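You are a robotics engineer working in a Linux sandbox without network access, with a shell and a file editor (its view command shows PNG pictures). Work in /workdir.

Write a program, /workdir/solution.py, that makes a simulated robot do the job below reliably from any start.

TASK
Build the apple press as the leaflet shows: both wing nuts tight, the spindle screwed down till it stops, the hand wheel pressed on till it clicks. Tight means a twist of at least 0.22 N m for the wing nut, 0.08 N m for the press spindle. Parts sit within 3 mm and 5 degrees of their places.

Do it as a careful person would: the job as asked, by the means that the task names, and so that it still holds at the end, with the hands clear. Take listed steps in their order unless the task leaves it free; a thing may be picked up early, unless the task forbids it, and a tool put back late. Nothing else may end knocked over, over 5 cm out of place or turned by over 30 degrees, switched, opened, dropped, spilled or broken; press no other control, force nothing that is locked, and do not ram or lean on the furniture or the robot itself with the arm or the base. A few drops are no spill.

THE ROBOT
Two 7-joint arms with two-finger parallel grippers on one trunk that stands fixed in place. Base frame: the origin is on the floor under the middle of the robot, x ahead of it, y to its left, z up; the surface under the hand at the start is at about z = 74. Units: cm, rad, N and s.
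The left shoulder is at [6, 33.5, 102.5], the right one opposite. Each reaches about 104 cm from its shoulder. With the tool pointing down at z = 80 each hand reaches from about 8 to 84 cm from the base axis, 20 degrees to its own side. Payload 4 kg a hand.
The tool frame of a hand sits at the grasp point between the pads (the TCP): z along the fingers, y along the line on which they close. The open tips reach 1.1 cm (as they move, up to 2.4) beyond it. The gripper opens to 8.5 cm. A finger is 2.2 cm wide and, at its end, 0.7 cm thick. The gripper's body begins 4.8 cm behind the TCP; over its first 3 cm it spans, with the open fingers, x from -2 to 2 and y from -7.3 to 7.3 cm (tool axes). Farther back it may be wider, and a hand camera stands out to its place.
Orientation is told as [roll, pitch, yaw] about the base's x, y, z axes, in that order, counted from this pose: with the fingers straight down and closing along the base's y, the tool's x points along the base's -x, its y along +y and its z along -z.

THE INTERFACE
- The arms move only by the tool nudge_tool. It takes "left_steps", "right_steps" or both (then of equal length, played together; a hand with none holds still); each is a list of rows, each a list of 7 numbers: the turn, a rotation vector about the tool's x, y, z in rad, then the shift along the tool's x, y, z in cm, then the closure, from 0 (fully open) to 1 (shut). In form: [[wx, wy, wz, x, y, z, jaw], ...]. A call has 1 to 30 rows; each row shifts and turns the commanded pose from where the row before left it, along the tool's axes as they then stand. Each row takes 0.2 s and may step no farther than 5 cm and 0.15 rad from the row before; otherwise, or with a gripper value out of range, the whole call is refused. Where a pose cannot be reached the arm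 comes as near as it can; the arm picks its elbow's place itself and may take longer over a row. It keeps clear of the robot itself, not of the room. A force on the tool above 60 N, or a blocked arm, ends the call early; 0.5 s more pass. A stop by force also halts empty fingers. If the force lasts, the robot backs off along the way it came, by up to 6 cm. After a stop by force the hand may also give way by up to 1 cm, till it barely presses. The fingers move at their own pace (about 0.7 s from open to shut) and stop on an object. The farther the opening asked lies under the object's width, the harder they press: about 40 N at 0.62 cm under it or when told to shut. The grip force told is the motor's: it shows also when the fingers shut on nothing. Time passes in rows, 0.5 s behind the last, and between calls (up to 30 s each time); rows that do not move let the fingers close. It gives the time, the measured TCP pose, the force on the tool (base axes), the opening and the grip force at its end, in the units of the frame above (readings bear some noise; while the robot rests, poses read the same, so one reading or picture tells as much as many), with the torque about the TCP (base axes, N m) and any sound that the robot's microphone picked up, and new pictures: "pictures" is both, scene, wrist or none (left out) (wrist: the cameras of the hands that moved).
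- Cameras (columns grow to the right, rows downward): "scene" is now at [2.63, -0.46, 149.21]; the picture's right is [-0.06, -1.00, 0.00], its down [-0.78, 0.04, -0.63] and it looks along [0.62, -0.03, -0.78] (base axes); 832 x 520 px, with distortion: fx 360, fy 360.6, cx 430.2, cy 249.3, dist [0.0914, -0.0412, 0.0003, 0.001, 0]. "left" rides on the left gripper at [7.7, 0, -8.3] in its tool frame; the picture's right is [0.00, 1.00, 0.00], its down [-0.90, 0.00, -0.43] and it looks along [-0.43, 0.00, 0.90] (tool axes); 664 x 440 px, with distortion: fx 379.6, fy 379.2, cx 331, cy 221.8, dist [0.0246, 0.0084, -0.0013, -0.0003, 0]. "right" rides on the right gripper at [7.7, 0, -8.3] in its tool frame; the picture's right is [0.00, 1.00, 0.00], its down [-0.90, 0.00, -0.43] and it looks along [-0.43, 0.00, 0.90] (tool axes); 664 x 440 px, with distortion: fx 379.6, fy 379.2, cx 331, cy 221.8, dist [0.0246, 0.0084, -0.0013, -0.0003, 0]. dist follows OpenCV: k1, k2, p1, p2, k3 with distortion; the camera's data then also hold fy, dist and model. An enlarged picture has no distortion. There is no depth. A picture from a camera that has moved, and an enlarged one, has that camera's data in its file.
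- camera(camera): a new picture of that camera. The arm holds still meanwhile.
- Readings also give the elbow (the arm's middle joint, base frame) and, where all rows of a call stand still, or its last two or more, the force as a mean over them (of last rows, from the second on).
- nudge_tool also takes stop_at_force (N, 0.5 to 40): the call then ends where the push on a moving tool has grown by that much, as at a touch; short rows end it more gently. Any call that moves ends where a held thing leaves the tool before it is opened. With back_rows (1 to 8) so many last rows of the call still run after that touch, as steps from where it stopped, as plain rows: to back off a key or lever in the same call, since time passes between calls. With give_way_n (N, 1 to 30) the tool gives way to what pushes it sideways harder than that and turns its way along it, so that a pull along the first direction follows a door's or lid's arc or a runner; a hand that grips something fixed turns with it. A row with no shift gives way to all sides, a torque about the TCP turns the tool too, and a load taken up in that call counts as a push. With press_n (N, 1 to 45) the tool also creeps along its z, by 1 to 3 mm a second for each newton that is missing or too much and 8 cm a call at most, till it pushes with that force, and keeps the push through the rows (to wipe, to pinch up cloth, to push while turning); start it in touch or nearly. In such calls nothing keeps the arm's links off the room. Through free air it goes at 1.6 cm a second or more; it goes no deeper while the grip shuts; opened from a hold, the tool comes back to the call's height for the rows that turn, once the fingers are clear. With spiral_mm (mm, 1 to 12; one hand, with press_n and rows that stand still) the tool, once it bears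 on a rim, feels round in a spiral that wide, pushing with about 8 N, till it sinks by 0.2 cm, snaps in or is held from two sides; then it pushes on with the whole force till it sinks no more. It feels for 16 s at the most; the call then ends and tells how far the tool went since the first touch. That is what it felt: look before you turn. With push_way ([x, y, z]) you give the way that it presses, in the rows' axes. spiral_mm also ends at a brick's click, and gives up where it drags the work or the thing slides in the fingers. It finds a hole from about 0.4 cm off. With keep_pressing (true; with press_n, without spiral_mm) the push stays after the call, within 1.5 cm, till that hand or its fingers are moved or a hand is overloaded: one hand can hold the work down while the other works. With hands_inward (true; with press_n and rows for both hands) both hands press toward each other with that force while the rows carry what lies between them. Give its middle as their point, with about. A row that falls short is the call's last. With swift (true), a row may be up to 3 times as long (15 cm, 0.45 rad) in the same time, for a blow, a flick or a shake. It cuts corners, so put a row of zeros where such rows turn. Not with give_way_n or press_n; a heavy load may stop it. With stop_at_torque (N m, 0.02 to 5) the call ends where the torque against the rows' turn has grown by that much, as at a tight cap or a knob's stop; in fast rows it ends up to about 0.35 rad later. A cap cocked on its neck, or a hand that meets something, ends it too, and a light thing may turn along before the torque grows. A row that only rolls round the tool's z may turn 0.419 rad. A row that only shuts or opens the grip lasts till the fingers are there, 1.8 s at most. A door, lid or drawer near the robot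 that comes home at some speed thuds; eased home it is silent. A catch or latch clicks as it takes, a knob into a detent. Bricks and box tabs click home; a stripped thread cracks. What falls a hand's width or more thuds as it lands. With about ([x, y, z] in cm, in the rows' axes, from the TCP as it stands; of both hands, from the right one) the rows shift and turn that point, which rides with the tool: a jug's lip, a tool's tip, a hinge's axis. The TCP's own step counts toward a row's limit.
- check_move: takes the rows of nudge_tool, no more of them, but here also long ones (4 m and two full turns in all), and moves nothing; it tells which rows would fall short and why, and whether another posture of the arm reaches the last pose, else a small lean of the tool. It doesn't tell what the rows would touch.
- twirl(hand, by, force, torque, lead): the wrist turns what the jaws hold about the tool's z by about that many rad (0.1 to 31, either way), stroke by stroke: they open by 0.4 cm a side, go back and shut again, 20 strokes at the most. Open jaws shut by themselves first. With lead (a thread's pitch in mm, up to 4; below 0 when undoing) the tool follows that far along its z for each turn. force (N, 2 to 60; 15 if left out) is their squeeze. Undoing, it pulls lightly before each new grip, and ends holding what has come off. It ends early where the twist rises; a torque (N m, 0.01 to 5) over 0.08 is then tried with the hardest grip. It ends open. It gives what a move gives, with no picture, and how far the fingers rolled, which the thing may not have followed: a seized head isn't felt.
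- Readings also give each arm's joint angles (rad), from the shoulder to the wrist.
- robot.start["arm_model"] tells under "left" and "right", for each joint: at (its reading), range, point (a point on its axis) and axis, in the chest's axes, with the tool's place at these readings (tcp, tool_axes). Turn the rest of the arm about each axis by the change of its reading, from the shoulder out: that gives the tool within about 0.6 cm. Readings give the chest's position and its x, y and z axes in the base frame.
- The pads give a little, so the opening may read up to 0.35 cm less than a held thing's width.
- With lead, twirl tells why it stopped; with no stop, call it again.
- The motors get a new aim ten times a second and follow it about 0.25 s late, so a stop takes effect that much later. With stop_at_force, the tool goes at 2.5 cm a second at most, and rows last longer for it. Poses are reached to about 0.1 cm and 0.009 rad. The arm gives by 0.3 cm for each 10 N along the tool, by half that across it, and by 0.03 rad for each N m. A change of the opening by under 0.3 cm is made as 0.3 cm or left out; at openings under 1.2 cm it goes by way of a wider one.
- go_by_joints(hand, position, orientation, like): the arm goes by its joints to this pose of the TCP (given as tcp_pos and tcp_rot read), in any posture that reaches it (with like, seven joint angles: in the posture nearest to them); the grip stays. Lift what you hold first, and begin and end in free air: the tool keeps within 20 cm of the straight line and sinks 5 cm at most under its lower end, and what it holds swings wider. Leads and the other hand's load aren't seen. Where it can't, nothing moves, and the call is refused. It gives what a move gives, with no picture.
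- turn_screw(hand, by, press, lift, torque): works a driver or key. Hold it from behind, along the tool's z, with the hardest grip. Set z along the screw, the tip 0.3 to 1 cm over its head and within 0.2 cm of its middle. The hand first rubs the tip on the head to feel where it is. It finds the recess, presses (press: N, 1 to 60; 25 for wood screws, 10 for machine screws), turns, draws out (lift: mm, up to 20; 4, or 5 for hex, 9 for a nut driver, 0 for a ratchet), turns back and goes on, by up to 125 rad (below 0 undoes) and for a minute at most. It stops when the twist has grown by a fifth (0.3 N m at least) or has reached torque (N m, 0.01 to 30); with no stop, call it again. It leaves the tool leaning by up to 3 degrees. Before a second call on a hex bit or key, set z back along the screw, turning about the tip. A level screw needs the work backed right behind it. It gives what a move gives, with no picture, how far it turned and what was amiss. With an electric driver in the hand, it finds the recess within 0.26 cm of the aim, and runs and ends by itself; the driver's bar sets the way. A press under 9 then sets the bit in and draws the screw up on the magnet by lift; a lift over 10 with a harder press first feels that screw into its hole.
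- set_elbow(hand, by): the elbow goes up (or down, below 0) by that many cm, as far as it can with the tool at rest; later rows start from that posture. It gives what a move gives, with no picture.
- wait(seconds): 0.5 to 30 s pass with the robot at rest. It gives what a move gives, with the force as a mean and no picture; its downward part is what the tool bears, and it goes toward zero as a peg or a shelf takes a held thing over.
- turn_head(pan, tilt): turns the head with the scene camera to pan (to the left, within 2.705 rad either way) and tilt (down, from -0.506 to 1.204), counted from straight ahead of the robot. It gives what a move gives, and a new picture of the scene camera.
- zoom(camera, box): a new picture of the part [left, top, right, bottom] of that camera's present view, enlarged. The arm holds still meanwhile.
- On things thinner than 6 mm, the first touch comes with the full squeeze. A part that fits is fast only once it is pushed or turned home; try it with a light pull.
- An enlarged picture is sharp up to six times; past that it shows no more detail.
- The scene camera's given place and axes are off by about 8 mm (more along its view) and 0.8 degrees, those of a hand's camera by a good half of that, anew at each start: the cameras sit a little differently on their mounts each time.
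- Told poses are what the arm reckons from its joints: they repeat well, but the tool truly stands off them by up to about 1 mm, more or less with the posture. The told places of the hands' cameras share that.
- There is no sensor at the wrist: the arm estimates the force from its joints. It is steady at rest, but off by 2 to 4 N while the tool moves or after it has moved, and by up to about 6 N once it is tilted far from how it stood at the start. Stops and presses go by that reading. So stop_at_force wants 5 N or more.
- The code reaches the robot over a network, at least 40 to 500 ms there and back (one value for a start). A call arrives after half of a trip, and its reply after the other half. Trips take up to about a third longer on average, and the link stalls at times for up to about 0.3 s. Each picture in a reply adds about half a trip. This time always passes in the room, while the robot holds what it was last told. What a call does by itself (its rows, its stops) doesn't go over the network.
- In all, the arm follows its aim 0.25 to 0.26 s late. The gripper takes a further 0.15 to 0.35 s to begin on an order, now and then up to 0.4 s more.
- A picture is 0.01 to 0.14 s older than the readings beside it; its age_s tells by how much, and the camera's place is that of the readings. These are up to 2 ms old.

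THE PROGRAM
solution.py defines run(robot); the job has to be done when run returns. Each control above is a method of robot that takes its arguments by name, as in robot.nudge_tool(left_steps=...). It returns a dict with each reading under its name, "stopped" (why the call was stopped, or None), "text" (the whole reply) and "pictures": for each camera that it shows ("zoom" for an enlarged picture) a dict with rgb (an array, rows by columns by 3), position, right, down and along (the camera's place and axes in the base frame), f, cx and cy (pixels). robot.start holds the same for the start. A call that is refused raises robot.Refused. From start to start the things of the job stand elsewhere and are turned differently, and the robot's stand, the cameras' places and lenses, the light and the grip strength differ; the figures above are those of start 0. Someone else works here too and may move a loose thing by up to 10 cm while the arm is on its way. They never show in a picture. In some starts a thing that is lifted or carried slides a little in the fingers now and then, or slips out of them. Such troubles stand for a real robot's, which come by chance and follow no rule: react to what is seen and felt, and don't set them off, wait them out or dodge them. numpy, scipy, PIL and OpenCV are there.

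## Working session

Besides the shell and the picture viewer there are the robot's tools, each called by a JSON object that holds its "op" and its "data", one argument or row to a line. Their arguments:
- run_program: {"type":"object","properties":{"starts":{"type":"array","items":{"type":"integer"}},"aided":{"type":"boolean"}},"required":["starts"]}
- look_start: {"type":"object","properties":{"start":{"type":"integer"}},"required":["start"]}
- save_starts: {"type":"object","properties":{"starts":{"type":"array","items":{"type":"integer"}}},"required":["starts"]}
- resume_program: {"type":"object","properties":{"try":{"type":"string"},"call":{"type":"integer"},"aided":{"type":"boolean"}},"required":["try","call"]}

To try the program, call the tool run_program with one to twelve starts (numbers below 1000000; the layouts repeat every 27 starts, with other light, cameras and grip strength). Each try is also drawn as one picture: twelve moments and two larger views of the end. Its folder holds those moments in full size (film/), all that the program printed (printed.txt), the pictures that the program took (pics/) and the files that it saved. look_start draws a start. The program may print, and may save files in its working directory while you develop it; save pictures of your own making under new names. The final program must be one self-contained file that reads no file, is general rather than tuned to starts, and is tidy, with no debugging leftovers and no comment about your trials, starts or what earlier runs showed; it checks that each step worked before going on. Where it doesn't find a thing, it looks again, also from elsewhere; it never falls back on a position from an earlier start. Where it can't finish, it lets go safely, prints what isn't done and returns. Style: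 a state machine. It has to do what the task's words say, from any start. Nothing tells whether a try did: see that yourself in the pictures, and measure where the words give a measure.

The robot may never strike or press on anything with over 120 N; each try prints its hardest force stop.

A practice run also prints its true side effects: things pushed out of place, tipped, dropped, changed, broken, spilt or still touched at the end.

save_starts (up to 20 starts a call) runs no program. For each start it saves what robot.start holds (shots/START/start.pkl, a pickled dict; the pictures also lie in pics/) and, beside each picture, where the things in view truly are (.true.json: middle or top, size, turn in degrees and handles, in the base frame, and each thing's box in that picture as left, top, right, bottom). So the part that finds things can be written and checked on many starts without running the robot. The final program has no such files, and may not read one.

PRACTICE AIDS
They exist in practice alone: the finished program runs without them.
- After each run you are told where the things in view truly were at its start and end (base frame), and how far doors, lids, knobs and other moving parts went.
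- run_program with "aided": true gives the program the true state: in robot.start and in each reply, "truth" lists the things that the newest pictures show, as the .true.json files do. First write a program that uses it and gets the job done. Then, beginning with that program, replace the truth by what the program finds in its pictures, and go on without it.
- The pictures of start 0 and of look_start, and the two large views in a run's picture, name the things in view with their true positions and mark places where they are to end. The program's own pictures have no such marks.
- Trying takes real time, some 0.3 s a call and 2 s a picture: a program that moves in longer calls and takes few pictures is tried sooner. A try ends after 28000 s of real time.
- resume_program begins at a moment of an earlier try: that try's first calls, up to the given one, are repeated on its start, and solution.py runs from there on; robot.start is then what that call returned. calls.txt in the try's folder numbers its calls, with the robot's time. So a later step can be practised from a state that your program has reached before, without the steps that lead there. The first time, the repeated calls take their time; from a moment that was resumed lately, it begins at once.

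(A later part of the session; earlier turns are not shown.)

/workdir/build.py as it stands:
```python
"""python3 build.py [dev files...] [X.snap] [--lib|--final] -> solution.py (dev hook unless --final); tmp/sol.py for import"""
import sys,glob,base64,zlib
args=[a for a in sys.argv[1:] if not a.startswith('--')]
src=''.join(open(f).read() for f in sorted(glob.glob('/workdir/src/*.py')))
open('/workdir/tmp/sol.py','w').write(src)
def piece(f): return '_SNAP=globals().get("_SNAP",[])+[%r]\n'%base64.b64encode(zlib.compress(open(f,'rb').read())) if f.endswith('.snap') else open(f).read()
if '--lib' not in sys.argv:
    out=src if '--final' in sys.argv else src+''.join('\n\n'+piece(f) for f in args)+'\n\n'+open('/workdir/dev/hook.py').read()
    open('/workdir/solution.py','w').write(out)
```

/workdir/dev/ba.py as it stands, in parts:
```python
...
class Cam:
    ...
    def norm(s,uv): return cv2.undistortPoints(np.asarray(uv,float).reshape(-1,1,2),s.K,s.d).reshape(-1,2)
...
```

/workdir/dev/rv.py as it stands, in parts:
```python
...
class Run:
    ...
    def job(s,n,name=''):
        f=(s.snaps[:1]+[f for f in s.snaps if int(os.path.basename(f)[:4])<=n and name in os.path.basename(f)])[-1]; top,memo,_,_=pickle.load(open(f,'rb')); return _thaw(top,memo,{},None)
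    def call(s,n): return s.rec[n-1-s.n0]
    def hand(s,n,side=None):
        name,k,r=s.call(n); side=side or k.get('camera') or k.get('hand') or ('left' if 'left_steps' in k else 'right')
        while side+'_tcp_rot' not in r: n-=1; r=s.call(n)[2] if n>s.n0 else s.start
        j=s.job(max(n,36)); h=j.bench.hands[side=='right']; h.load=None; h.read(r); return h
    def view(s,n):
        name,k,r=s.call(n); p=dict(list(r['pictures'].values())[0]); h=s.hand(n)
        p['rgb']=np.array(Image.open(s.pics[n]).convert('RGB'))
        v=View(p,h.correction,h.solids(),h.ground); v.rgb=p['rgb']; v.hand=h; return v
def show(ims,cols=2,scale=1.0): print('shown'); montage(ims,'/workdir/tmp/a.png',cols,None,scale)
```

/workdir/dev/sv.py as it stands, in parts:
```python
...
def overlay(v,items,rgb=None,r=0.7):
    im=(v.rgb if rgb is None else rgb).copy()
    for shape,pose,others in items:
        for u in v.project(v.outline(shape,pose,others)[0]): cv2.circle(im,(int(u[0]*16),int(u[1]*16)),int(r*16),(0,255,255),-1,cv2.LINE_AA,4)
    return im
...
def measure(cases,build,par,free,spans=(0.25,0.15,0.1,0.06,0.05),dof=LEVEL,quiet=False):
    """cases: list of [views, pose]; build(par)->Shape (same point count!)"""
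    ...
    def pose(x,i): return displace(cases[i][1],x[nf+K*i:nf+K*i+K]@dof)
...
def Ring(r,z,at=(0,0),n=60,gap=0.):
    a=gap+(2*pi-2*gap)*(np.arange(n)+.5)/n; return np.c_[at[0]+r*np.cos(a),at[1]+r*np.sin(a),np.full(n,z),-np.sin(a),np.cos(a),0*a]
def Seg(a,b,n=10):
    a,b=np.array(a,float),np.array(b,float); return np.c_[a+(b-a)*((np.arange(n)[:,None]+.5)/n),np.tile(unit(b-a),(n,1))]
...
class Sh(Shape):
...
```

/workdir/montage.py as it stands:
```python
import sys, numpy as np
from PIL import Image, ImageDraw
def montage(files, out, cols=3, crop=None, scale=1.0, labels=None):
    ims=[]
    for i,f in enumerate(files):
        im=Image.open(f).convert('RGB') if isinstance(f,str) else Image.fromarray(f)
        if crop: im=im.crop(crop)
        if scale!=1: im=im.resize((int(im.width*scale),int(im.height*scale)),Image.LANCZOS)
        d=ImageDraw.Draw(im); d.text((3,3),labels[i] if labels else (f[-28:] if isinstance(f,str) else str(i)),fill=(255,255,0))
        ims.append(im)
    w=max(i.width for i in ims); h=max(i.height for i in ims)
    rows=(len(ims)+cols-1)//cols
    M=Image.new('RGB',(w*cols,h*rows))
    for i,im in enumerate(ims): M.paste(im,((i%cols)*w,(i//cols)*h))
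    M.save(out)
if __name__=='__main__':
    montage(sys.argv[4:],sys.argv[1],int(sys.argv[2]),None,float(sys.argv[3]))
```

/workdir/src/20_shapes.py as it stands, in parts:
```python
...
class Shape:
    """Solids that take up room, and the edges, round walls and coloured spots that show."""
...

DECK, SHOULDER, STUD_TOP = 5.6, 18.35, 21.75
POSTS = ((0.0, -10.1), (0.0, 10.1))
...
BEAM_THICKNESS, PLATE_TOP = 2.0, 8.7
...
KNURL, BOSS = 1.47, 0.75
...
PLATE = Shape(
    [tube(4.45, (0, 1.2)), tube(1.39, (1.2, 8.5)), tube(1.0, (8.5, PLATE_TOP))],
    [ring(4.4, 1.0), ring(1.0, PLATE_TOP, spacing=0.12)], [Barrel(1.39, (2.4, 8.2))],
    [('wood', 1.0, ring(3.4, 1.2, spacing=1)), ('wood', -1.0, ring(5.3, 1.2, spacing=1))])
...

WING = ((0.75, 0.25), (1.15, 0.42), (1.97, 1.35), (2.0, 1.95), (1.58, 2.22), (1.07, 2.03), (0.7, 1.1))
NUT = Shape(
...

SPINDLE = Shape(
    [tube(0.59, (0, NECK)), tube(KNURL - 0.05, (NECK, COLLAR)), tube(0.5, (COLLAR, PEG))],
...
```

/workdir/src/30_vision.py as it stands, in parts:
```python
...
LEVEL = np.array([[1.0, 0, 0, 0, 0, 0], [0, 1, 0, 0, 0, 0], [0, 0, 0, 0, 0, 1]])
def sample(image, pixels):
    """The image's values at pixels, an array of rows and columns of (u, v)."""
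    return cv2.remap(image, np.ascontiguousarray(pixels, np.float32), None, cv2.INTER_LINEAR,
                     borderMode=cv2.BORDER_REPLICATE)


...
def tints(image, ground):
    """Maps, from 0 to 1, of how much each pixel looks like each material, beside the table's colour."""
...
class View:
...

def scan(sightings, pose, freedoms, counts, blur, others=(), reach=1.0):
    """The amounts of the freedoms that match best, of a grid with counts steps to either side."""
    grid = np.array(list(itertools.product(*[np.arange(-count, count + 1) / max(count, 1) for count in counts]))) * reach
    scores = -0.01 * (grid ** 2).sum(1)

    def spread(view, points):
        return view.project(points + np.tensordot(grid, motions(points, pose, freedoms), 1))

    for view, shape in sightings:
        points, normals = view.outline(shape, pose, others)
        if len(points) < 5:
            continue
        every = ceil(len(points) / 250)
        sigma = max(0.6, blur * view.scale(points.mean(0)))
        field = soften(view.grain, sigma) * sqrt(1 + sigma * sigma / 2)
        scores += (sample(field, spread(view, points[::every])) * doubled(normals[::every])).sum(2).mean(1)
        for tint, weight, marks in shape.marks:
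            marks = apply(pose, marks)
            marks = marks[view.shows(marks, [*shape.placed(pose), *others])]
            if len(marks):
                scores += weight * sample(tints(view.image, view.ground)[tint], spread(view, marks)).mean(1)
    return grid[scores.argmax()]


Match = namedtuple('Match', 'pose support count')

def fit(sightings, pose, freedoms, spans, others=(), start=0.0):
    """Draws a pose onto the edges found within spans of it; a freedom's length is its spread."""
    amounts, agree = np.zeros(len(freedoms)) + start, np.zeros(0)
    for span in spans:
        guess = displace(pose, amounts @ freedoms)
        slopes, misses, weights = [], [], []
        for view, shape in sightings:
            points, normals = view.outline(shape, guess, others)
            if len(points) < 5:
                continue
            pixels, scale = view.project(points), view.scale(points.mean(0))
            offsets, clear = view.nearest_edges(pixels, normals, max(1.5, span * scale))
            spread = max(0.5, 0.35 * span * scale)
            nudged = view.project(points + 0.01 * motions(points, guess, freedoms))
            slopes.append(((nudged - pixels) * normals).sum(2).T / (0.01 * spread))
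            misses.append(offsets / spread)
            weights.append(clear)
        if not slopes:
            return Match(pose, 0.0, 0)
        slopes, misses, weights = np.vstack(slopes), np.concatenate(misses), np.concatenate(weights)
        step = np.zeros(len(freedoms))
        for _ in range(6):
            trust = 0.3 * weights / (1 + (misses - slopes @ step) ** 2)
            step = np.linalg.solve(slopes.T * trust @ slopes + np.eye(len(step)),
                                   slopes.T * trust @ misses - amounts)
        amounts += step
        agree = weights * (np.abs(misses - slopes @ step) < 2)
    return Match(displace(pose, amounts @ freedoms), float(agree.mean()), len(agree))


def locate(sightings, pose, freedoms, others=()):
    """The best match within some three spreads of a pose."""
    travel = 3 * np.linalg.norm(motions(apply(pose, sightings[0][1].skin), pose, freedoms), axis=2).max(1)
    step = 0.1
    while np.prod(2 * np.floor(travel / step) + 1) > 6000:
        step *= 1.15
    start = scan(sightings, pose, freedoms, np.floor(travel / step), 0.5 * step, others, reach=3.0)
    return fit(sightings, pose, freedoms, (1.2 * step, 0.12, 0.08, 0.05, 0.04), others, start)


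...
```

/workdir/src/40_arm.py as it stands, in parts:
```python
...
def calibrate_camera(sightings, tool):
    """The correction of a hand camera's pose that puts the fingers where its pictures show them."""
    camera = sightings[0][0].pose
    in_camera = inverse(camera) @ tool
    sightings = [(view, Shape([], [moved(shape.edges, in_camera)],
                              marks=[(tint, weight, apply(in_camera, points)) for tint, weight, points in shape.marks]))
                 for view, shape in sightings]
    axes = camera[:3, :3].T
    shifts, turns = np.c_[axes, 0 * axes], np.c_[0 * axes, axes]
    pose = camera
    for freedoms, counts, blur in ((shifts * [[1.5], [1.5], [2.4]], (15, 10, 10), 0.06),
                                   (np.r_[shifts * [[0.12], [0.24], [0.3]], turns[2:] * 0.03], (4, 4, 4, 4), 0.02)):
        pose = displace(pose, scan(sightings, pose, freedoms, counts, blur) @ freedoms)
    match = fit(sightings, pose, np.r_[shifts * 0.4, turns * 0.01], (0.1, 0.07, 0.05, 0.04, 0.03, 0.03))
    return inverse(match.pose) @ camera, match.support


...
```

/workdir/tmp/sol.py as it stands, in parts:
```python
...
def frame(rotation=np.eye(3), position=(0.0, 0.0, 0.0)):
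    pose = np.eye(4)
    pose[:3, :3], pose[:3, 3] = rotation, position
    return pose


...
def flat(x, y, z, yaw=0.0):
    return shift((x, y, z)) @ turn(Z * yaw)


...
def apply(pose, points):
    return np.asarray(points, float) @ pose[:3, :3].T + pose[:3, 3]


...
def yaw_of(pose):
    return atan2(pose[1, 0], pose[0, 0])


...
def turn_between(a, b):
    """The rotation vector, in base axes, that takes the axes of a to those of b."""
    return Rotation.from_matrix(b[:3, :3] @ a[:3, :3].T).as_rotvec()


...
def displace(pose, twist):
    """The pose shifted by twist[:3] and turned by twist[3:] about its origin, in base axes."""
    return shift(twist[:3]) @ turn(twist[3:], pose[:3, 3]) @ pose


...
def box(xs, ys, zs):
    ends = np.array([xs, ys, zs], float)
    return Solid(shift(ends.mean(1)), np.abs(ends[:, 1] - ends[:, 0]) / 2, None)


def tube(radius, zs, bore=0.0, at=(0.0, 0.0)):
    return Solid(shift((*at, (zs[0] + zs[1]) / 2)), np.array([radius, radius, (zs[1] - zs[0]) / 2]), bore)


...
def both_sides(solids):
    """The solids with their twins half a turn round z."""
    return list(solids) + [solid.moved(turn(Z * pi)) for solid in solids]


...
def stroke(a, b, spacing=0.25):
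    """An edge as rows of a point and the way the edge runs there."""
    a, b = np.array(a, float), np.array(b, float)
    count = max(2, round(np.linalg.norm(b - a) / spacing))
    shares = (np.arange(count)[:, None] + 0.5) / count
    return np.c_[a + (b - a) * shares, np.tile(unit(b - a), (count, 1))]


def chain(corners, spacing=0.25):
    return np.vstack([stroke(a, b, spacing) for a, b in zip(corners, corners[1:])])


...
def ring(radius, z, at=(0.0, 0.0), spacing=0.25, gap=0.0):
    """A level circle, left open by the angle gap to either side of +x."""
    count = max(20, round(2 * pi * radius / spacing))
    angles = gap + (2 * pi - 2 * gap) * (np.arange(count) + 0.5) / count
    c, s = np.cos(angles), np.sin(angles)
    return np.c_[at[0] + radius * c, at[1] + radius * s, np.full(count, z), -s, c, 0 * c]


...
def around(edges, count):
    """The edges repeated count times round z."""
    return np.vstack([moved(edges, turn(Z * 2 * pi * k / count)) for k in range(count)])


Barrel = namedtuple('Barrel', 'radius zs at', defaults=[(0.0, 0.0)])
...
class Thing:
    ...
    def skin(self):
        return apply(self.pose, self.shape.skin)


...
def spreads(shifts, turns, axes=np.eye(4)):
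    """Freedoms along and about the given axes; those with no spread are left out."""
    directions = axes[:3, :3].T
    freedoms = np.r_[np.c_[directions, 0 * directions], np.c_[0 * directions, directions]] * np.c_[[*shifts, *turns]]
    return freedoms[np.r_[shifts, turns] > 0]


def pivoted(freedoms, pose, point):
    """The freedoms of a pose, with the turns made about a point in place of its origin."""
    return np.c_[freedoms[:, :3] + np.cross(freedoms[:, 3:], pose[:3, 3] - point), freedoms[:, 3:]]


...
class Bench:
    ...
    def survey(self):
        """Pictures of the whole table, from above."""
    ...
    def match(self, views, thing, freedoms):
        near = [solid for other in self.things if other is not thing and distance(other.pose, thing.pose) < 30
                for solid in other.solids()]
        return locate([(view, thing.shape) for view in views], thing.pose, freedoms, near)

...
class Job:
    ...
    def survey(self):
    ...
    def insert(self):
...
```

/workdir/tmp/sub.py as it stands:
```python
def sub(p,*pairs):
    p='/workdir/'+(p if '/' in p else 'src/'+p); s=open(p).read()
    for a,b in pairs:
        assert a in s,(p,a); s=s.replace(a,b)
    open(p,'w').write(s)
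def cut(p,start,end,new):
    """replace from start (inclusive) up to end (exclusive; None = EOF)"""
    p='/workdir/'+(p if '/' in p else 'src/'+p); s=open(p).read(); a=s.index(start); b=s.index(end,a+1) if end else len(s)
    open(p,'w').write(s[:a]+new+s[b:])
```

View /workdir/tmp/a.png

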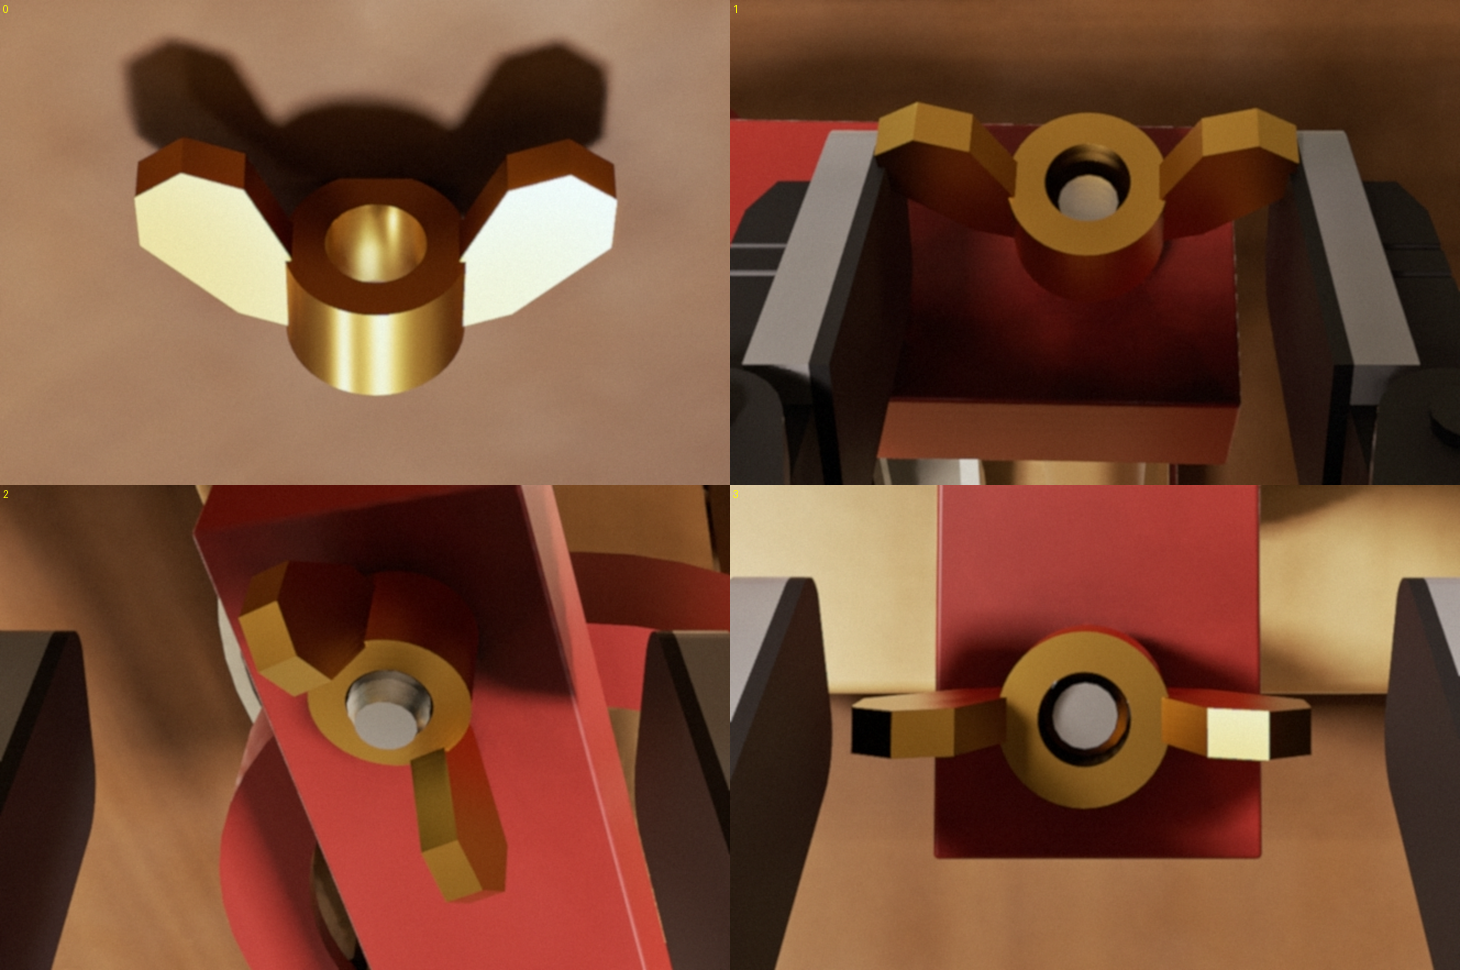

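```bash
cd /workdir && cat > tmp/t.py <<'E'
import sys; sys.path.insert(0,'/workdir/dev')
from rv import *
R=Run('015_start5'); R2=Run('018_start5'); R3=Run('016_start5')
j=R.job(319,'grasp'); j2=R.job(333,'keep')
def build(p):
    W=[(p['x0'],p['z0']),(p['x1'],p['z1']),(p['x2'],p['z2']),(2.0,p['z3']),(p['x4'],2.2),(p['x5'],p['z5']),(p['x6'],p['h'])]
    E=[Seg((a[0],y,a[1]),(b[0],y,b[1]),8) for y in (-p['t'],p['t']) for a,b in zip(W,W[1:])]+[Seg((x,-p['t']+.04,z),(x,p['t']-.04,z),4) for x,z in W[3:6]]
    return Sh([tube(0.75,(0,1.1),0.42),*both_sides([box((1.1,1.95),(-.18,.18),(1.3,2.0)),box((.7,1.3),(-.18,.18),(.5,1.3))])],[around(np.vstack(E),2),Ring(p['r'],p['h'],n=40),Ring(p['b'],p['h'],n=30),Ring(p['r'],0,n=40)])
par=dict(x0=.73,z0=.25,x1=1.15,z1=.42,x2=1.97,z2=1.35,z3=1.95,x4=1.58,x5=1.07,z5=2.03,x6=.7,h=1.1,t=.18,r=.75,b=.42)
cases=[[[R.view(318)],j.plan.thing.pose]]
for n in (329,333): v=R.view(n); cases.append([[v],v.hand.pose@j2.plan.hand.in_hand])
cases+=[[[R.view(341)],flat(67.583-.557,10.121-10.407,95.39,yaw_of(R.view(341).hand.pose@j2.plan.hand.in_hand)-0.02)],[[R2.view(620)],flat(67.136,-.347,94.4,radians(105.5))],[[R2.view(539)],flat(67.127,-.245,94.41,radians(133.8))],
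 [[R3.view(n) for n in (383,385)],flat(67.583-.364,10.121-10.36,95.137,radians(-1))],[[R3.view(n) for n in (376,378)],flat(67.583-.39,10.121-10.385,95.146,radians(88.3))]]
dof=np.eye(6)[[0,1,2,5]]
par,P=measure(cases,build,par,[k for k in par if k!='x0'],spans=(0.12,0.1,0.07,0.05,0.04),dof=dof)
for c,T in zip(cases,P): print(T[:3,3],T[:3,3]-c[1][:3,3])
show([overlay(c[0][0],[(build(par),T,[])],r=1) for c,T in list(zip(cases,P))[:6]],3,0.75)
E
rm -f tmp/a.png; python3 tmp/t.py
```

```text
{'z0': 0.193, 'x1': 1.202, 'z1': 0.386, 'x2': 2.012, 'z2': 1.298, 'z3': 1.902, 'x4': 1.604, 'x5': 1.096, 'z5': 1.999, 'x6': 0.719, 'h': 1.097, 't': 0.204, 'r': 0.806, 'b': 0.432} med 0.31
[ 54.718 -29.237  74.73 ] [-0.017  0.013 -0.074]
[67.575 -0.068 96.285] [0.031 0.042 0.023]
[67.539  0.116 95.805] [0.    0.012 0.02 ]
[67.181 -0.276 95.129] [ 0.155  0.01  -0.261]
[67.187 -0.272 94.363] [ 0.051  0.075 -0.037]
[67.163 -0.287 94.358] [ 0.036 -0.042 -0.052]
[67.139 -0.269 94.954] [-0.08  -0.03  -0.183]
[67.143 -0.267 94.903] [-0.05  -0.003 -0.243]
shown
```

View /workdir/tmp/a.png

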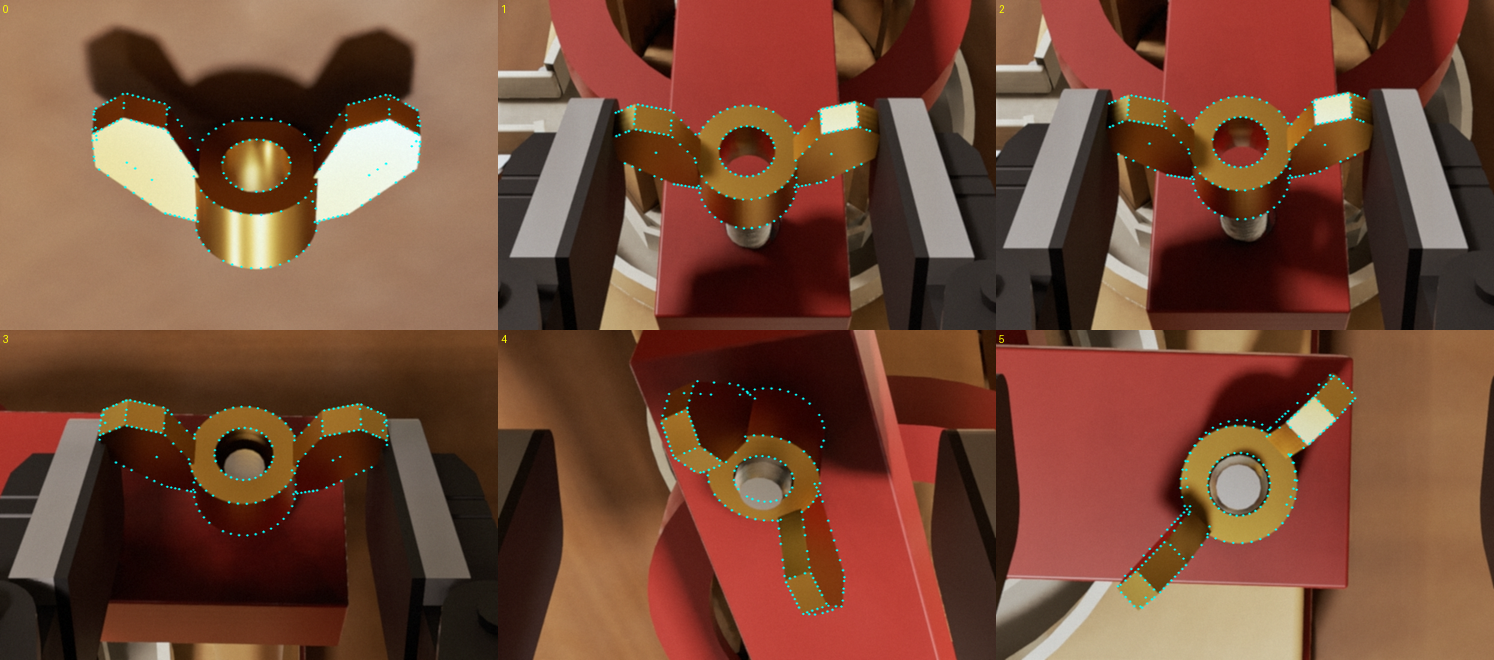

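```bash
cd /workdir/tmp && cat > ed.py <<'E'
from sub import *
cut('20_shapes.py',"WING = (","SPINDLE = Shape(",'''WING = ((0.75, 0.2), (1.2, 0.4), (2.0, 1.3), (2.0, 1.9), (1.6, 2.2), (1.1, 2.0), (0.72, 1.1))
NUT = Shape(
    [tube(BOSS, (0, 1.1), 0.43),
     *both_sides([box((1.1, 1.98), (-0.2, 0.2), (1.3, 2.0)), box((0.7, 1.3), (-0.2, 0.2), (0.5, 1.3))])],
    [around(np.vstack([chain([(x, y, z) for x, z in WING], 0.1) for y in (-0.2, 0.2)]), 2),
     around(np.vstack([stroke((x, -0.16, z), (x, 0.16, z), 0.08) for x, z in WING[3:6]]), 2),
     ring(0.8, 0, spacing=0.15), ring(0.8, 1.1, spacing=0.08), ring(0.43, 1.1, spacing=0.08)], [],
    [('brass', 1.0, around_points([(0.3, 0, 0.55), (1.15, 0, 1.0), (1.5, 0, 1.5), (1.5, 0, 1.85)])),
     ('brass', -1.0, around_points([(0.2, 0, 1.9), (1.8, 0, 0.2), (2.6, 0, 1.6), (0.4, 0, -0.6)]))])

''')
sub('20_shapes.py',("around_points(","mirrored("),("DECK, SHOULDER, STUD_TOP =",'''def mirrored(points):
    return [(side * x, y, z) for side in (-1, 1) for x, y, z in points]


DECK, SHOULDER, STUD_TOP ='''))
E
python3 ed.py; cd ..; python3 build.py --lib; grep -n 'match \(plate\|hoop\)' runs/014_start1/log.txt runs/014_start5/log.txt | cut -c1-150; grep 'match stave' runs/014_start1/log.txt | head -6 | cut -c1-150
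```

```text
runs/014_start1/log.txt:157:[266 537]    match hoop sup 0.97 n 238 d [-0.021 -0.272  0.105] deg [0. 0. 0.]
runs/014_start1/log.txt:159:[275 553]    match hoop sup 0.51 n 111 d [ 0.019 -0.282  0.259] deg [-1.  -0.1 -2.4]
runs/014_start1/log.txt:165:[281 563]    match hoop sup 0.95 n 239 d [ 0.142  0.1   -0.229] deg [0.2 0.2 0. ]
runs/014_start1/log.txt:168:[284 569]    match plate sup 0.52 n 55 d [ 0.014 -0.189  0.008] deg [0. 0. 0.]
runs/014_start1/log.txt:170:[292 584]    match plate sup 0.98 n 58 d [0.002 0.02  0.187] deg [ 0.6  0.8 -0. ]
runs/014_start1/log.txt:175:[299 604]    match plate sup 0.94 n 54 d [-0.036  0.025  0.19 ] deg [-0.1  0.2 -0. ]
runs/014_start5/log.txt:158:[262 542]    match hoop sup 0.98 n 239 d [-0.153 -0.241  0.036] deg [0. 0. 0.]
runs/014_start5/log.txt:160:[270 558]    match hoop sup 0.71 n 137 d [-0.061 -0.187 -0.719] deg [-1.2 -0.1 -1.4]
runs/014_start5/log.txt:166:[276 569]    match hoop sup 0.97 n 244 d [-0.019  0.     0.114] deg [0.4 0.2 0. ]
runs/014_start5/log.txt:169:[279 575]    match plate sup 0.50 n 54 d [-0.097 -0.176  0.013] deg [0. 0. 0.]
runs/014_start5/log.txt:171:[289 593]    match plate sup 0.90 n 57 d [ 0.002 -0.094  0.11 ] deg [0.6 0.2 0. ]
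runs/014_start5/log.txt:176:[297 615]    match plate sup 0.96 n 54 d [-0.018 -0.014  0.234] deg [0.3 0.4 0. ]
[74 157]    match stave sup 0.94 n 133 d [-0.173 -0.005  0.008] deg [-0.1 -0.1 -0.2]
[82 176]    match stave sup 0.67 n 91 d [ 0.027 -0.186  0.133] deg [-0.2  0.1 -0. ]
[88 187]    match stave sup 0.90 n 132 d [ 0.004 -0.056  0.157] deg [ 0.5  1.1 -0. ]
[91 197]    match stave sup 0.93 n 133 d [-0.163  0.01   0.012] deg [-0.  -0.2 -0.1]
[100 213]    match stave sup 0.79 n 94 d [0.153 0.048 0.097] deg [-0.2 -0.1 -0.1]
[106 224]    match stave sup 0.94 n 129 d [0.055 0.041 0.069] deg [-0.3  0.7  0.2]
```

```bash
cd /workdir && rm -f tmp/a.png; python3 montage.py tmp/a.png 3 0.72 runs/014_start1/dbg/{0275,0284,0292,0299,0082,0088,0065,0310,0047}.jpg 2>&1 | tail -1 || ls runs/014_start1/dbg/*.jpg | tail
```

```text
(no output)
```

```bash
cd /workdir && ls runs/014_start1/dbg/*.jpg | tail -5; ls tmp/a.png
```

```text
runs/014_start1/dbg/0292.jpg
runs/014_start1/dbg/0299.jpg
runs/014_start1/dbg/0302.jpg
runs/014_start1/dbg/0310.jpg
runs/014_start1/dbg/0318.jpg
tmp/a.png
```

View /workdir/tmp/a.png

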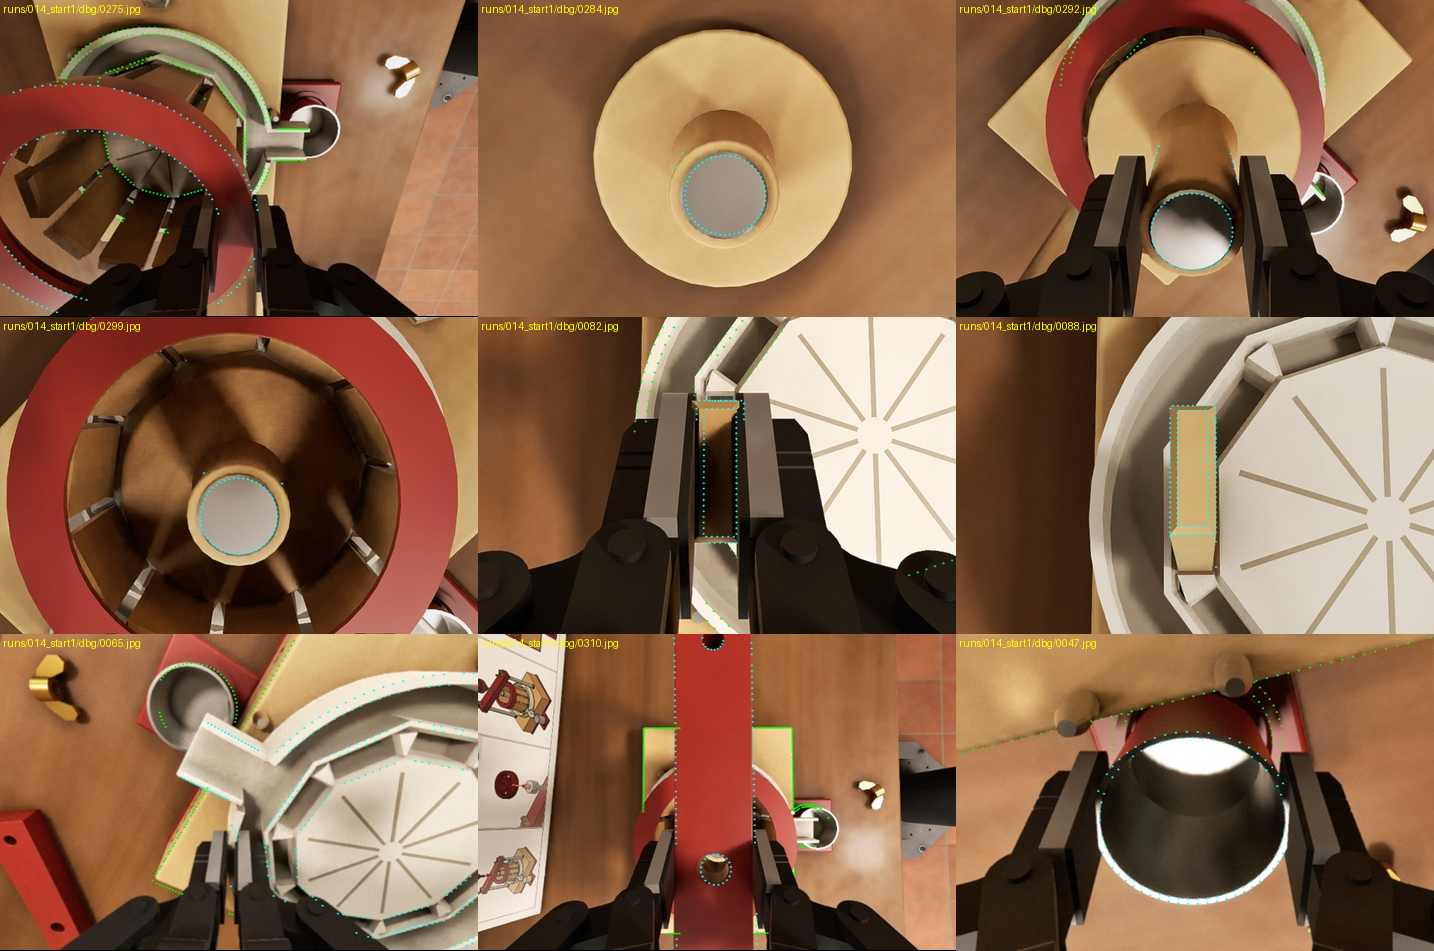

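```bash
cd /workdir/tmp && cat > ed.py <<'E'
from sub import *
sub('30_vision.py',
('''def scan(sightings, pose, freedoms, counts, blur, others=(), reach=1.0):
    """The amounts of the freedoms that match best, of a grid with counts steps to either side."""
    grid = np.array(list(itertools.product(*[np.arange(-count, count + 1) / max(count, 1) for count in counts]))) * reach
''','''def scan(sightings, pose, freedoms, counts, blur, others=(), reach=1.0):
    """Yields amounts of the freedoms, best match first, from a grid with counts steps to either side."""
    cells = np.array(list(itertools.product(*[np.arange(-count, count + 1) for count in counts])))
    grid = reach * cells / np.maximum(counts, 1)
'''),
('''    return grid[scores.argmax()]
''','''    while scores.max() > -np.inf:
        best = scores.argmax()
        yield grid[best]
        scores[np.abs(cells - cells[best]).max(1) <= 1] = -np.inf
'''),
('''    start = scan(sightings, pose, freedoms, np.floor(travel / step), 0.5 * step, others, reach=3.0)
    return fit(sightings, pose, freedoms, (1.2 * step, 0.12, 0.08, 0.05, 0.04), others, start)
''','''    starts = scan(sightings, pose, freedoms, np.floor(travel / step), 0.5 * step, others, reach=3.0)
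    matches = [fit(sightings, pose, freedoms, (1.2 * step, 0.12, 0.08, 0.05, 0.04), others, start)
               for start in itertools.islice(starts, 5)]
    return max(matches, key=lambda match: match.support - 0.005 * match.oddness)
'''),
("'pose support count')","'pose support count oddness')"),
("return Match(pose, 0.0, 0)","return Match(pose, 0.0, 0, 0.0)"),
("float(agree.mean()), len(agree))","float(agree.mean()), len(agree), float(amounts @ amounts))"),
("""            if len(marks):
                scores += weight * sample(tints(view.image, view.ground)[tint], spread(view, marks)).mean(1)""",
"""            if len(marks) and tint == 'light':
                scores += weight * sample(tints(view.image, view.ground)[tint], spread(view, marks)).mean(1)"""))
sub('40_arm.py',("displace(pose, scan(sightings, pose, freedoms, counts, blur) @ freedoms)","displace(pose, next(scan(sightings, pose, freedoms, counts, blur)) @ freedoms)"))
E
python3 ed.py; cd ..; python3 build.py --lib; cat > tmp/t.py <<'E'
import sys; sys.path.insert(0,'/workdir/dev')
from rv import *
def states(R,name,kind):
    for f in R.snaps:
        if name in f:
            n=int(os.path.basename(f)[:4]); j=R.job(n,name)
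            if j.plan and j.plan.thing.name==kind: yield n,j
cases=[]
for s in (1,5,16,23):
    R=Run('014_start%d'%s)
    for n,j in states(R,'grasp','plate'): cases.append([[R.view(n)],j.plan.thing.pose])
V=survey(1); cases.append([V,cases[0][1]])
def build(p): return Sh([tube(1.39,(1.2,8.3))],[Ring(p['r'],p['z']),Ring(p['c'],8.7,n=40),Ring(p['s'],p['zs'],n=40)])
for r,z in ((4.4,1.1),(4.45,0.9)):
  par,P=measure(cases,build,dict(r=r,z=z,c=1.0,s=1.36,zs=8.35),['r','z','c','s','zs'],dof=LEVEL[:2])
show([overlay(c[0][0],[(build(par),T,[])],r=1) for c,T in list(zip(cases,P))[:4]],2,1)
E
rm -f tmp/a.png; python3 tmp/t.py
```

```text
{'r': 4.442, 'z': 1.053, 'c': 1.033, 's': 1.353, 'zs': 8.613} med 0.35
{'r': 4.442, 'z': 1.053, 'c': 1.033, 's': 1.353, 'zs': 8.614} med 0.35
shown
```

View /workdir/tmp/a.png

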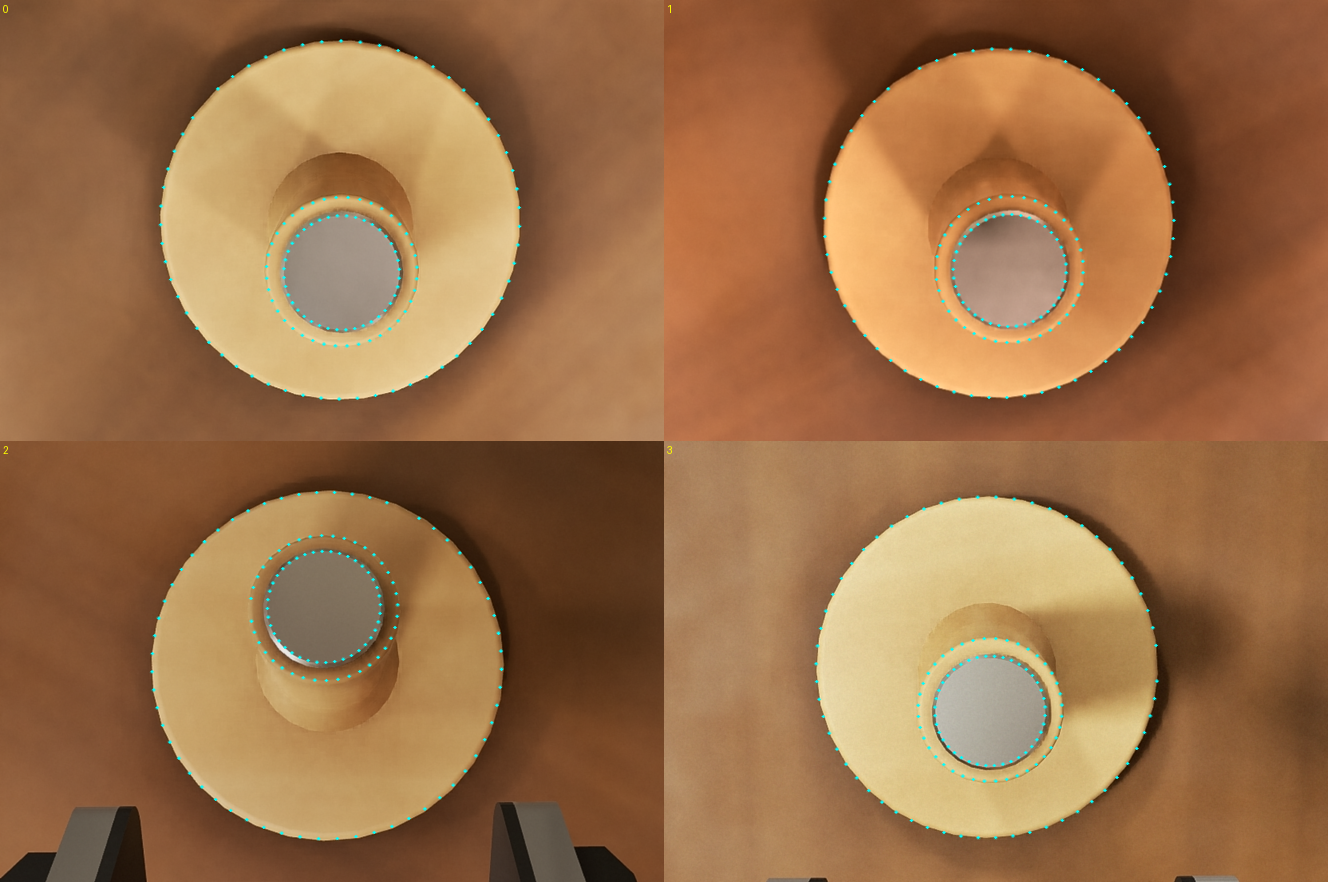

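```bash
cd /workdir/tmp && cat > ed.py <<'E'
from sub import *
sub('20_shapes.py',("""    [tube(4.45, (0, 1.2)), tube(1.39, (1.2, 8.5)), tube(1.0, (8.5, PLATE_TOP))],
    [ring(4.4, 1.0), ring(1.0, PLATE_TOP, spacing=0.12)], [Barrel(1.39, (2.4, 8.2))],""",
"""    [tube(4.44, (0, 1.07)), tube(1.39, (1.07, 8.5)), tube(1.04, (8.5, PLATE_TOP))],
    [ring(4.44, 1.05), ring(1.36, 8.52), ring(1.04, PLATE_TOP, spacing=0.12)], [Barrel(1.39, (2.4, 8.2))],"""))
sub('30_vision.py',("def scan(sightings, pose, freedoms, counts, blur, others=(), reach=1.0):","def scan(sightings, pose, freedoms, counts, blur, others=(), reach=1.0, tinted=False):"),
("        for tint, weight, marks in shape.marks:\n            marks = apply(pose, marks)\n","        for tint, weight, marks in shape.marks if tinted else ():\n            marks = apply(pose, marks)\n"),
(" and tint == 'light':",":"))
sub('40_arm.py',("counts, blur)) @ freedoms","counts, blur, tinted=True)) @ freedoms"))
E
python3 ed.py; cd ..; python3 build.py --lib; cat >> dev/rv.py <<'E'
def states(R,name,kind=None):
    for f in R.snaps:
        if '_'+name in f:
            n=int(os.path.basename(f)[:4]); j=R.job(n,name)
            if j.plan and (kind is None or j.plan.thing.name in kind): yield n,j
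def centre(th,T): return apply(T,(th.shape.skin.min(0)+th.shape.skin.max(0))/2)
def truth(R,n,c):
    t=R.call(n)[2].get('truth'); return t and min(t,key=lambda q:np.linalg.norm(q['centre']-c))
E
cat > tmp/t.py <<'E'
import sys; sys.path.insert(0,'/workdir/dev')
from rv import *
ims=[]
for s in (1,4,5,16,23,12):
    R=Run('014_start%d'%s)
    for n,j in states(R,'align',('pan','hoop','cup','plate','beam')):
        th,h=j.plan.thing,j.plan.hand; v=R.view(n+1); closing=h.pose[:3,1]; axes=frame(np.c_[np.cross(closing,Z),closing,Z]); w=th.name in('pan','hoop')
        fr=spreads((0.1,0.02,0.2),(0.025 if w else 0.004,0.025,0.04 if w else 0.004),axes)
        t=time.time(); m=j.bench.match([v],th,pivoted(fr,th.pose,apply(h.pose,Z*1.8)))
        q=truth(R,n+1,centre(th,th.pose))
        print(s,n,th.name,'%.2f %d odd %.1f'%(m.support,m.count,m.oddness),'nom err',centre(th,th.pose)-q['centre'],'fit err',centre(th,m.pose)-q['centre'],np.degrees(axes[:3,:3].T@turn_between(th.pose,m.pose)).round(1),'tilt',q['tilt'],'%.1fs'%(time.time()-t))
        if w: ims.append(overlay(v,[(th.shape,m.pose,[])],r=1))
show(ims[:9],3,0.72)
E
rm -f tmp/a.png; python3 tmp/t.py
```

```text
1 46 cup 0.93 93 odd 0.7 nom err [ 0.064 -0.078 -0.016] fit err [ 0.02  -0.059 -0.079] [ 0.  -0.7 -0. ] tilt 0 0.1s
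1 64 pan 0.79 220 odd 1.5 nom err [-0.008  0.027  0.104] fit err [-0.113  0.134 -0.041] [-1.5 -0.   1. ] tilt 2 0.2s
1 274 hoop 0.49 111 odd 3.7 nom err [-0.085 -0.098 -0.031] fit err [-0.071 -0.371  0.225] [-0.4  1.2 -2.4] tilt 1 0.2s
1 291 plate 0.96 152 odd 3.8 nom err [ 0.164 -0.166  0.119] fit err [ 0.197 -0.163  0.007] [ 0.2  0.5 -0. ] tilt 0 0.2s
1 309 beam 0.47 108 odd 28.8 nom err [-0.061 -0.19  -0.116] fit err [ 0.013 -0.265  0.11 ] [0.1 0.1 0.7] tilt 0 0.2s
4 46 cup 0.93 83 odd 13.0 nom err [-0.094  0.08   0.196] fit err [-0.001  0.02  -0.081] [-0.2 -0.7 -0. ] tilt 0 0.1s
4 64 pan 0.71 175 odd 19.9 nom err [-0.332 -0.396  0.099] fit err [0.082 0.033 0.019] [-1.9  2.1  5.4] tilt 3 0.1s
5 45 cup 0.92 95 odd 1.5 nom err [-0.03   0.027  0.023] fit err [ 0.023  0.011 -0.139] [-0. -1.  0.] tilt 0 0.1s
5 61 pan 0.88 178 odd 6.5 nom err [-0.257 -0.008  0.341] fit err [-0.013 -0.02  -0.047] [ 1.8 -0.8 -1.7] tilt 2 0.2s
5 79 pan 0.74 190 odd 5.8 nom err [-0.234 -0.37  -0.152] fit err [ 0.121  0.    -0.027] [ 0.6 -0.2  5.1] tilt 1 0.2s
5 269 hoop 0.92 128 odd 16.9 nom err [-0.07   0.051  0.432] fit err [-0.111 -0.121 -0.045] [-1.8  0.1 -1.5] tilt 1 0.2s
5 288 plate 0.81 152 odd 12.1 nom err [0.026 0.04  0.049] fit err [ 0.022 -0.067 -0.102] [-0.2  0.6  0.1] tilt 0 0.2s
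5 307 beam 0.69 105 odd 14.4 nom err [ 0.034 -0.061  0.072] fit err [-0.027 -0.086  0.203] [-0.1 -1.7 -0.4] tilt 0 0.1s
16 45 cup 0.93 83 odd 0.9 nom err [ 0.093  0.11  -0.056] fit err [ 0.061  0.118 -0.091] [-0.  -0.3 -0. ] tilt 0 0.1s
16 67 pan 0.53 175 odd 19.8 nom err [-0.172  0.474  0.571] fit err [ 0.214 -0.085  0.098] [ 1.9 -2.  -6.4] tilt 4 0.2s
16 260 hoop 0.74 102 odd 10.4 nom err [0.065 0.294 0.129] fit err [ 0.046 -0.124 -0.034] [-1.6  0.  -3.3] tilt 0 0.2s
16 277 plate 0.58 157 odd 26.4 nom err [ 0.161 -0.059 -0.033] fit err [ 0.057 -0.107  0.101] [ 0.9 -0.1  0. ] tilt 0 0.2s
16 296 beam 0.85 95 odd 22.9 nom err [ 0.035 -0.175 -0.096] fit err [-0.057 -0.162 -0.014] [-0.1  0.9 -0.2] tilt 0 0.2s
23 47 cup 0.94 90 odd 1.2 nom err [ 0.099  0.032 -0.026] fit err [ 0.049  0.061 -0.108] [ 0.1 -0.5 -0. ] tilt 0 0.1s
23 64 pan 0.65 200 odd 13.4 nom err [-0.274 -0.423 -0.127] fit err [ 0.046  0.037 -0.066] [ 0.1 -1.   4.7] tilt 0 0.2s
23 255 hoop 0.89 119 odd 7.6 nom err [0.042 0.155 0.011] fit err [0.101 0.081 0.062] [-0.7  0.3 -1.1] tilt 1 0.2s
23 272 plate 0.87 154 odd 22.5 nom err [ 0.066 -0.004 -0.161] fit err [ 0.117  0.102 -0.115] [-0.1  0.2 -0.1] tilt 0 0.2s
23 291 beam 0.94 99 odd 5.3 nom err [ 0.032  0.095 -0.077] fit err [ 0.075  0.094 -0.119] [0.1 0.7 0.1] tilt 0 0.1s
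12 46 cup 0.93 96 odd 0.3 nom err [ 0.015 -0.037 -0.056] fit err [ 0.02 -0.03 -0.02] [-0.  -0.5 -0. ] tilt 0 0.1s
12 64 pan 0.04 166 odd 1.0 nom err [10.348 -0.057  6.168] fit err [10.345 -0.027  6.348] [ 1.2 -0.7  0.4] tilt 0 0.2s
12 257 hoop 0.66 127 odd 13.5 nom err [-0.011  0.238  0.007] fit err [-0.049 -0.14  -0.196] [-1.1 -0.9 -2.8] tilt 0 0.2s
12 274 plate 0.67 158 odd 25.2 nom err [-0.054  0.137  0.073] fit err [-0.003 -0.059 -0.061] [0.2 0.3 0.1] tilt 0 0.2s
12 295 beam 0.86 94 odd 19.3 nom err [-0.009  0.047 -0.017] fit err [ 0.077  0.024 -0.136] [-0.1  0.2  0.2] tilt 1 0.1s
shown
```

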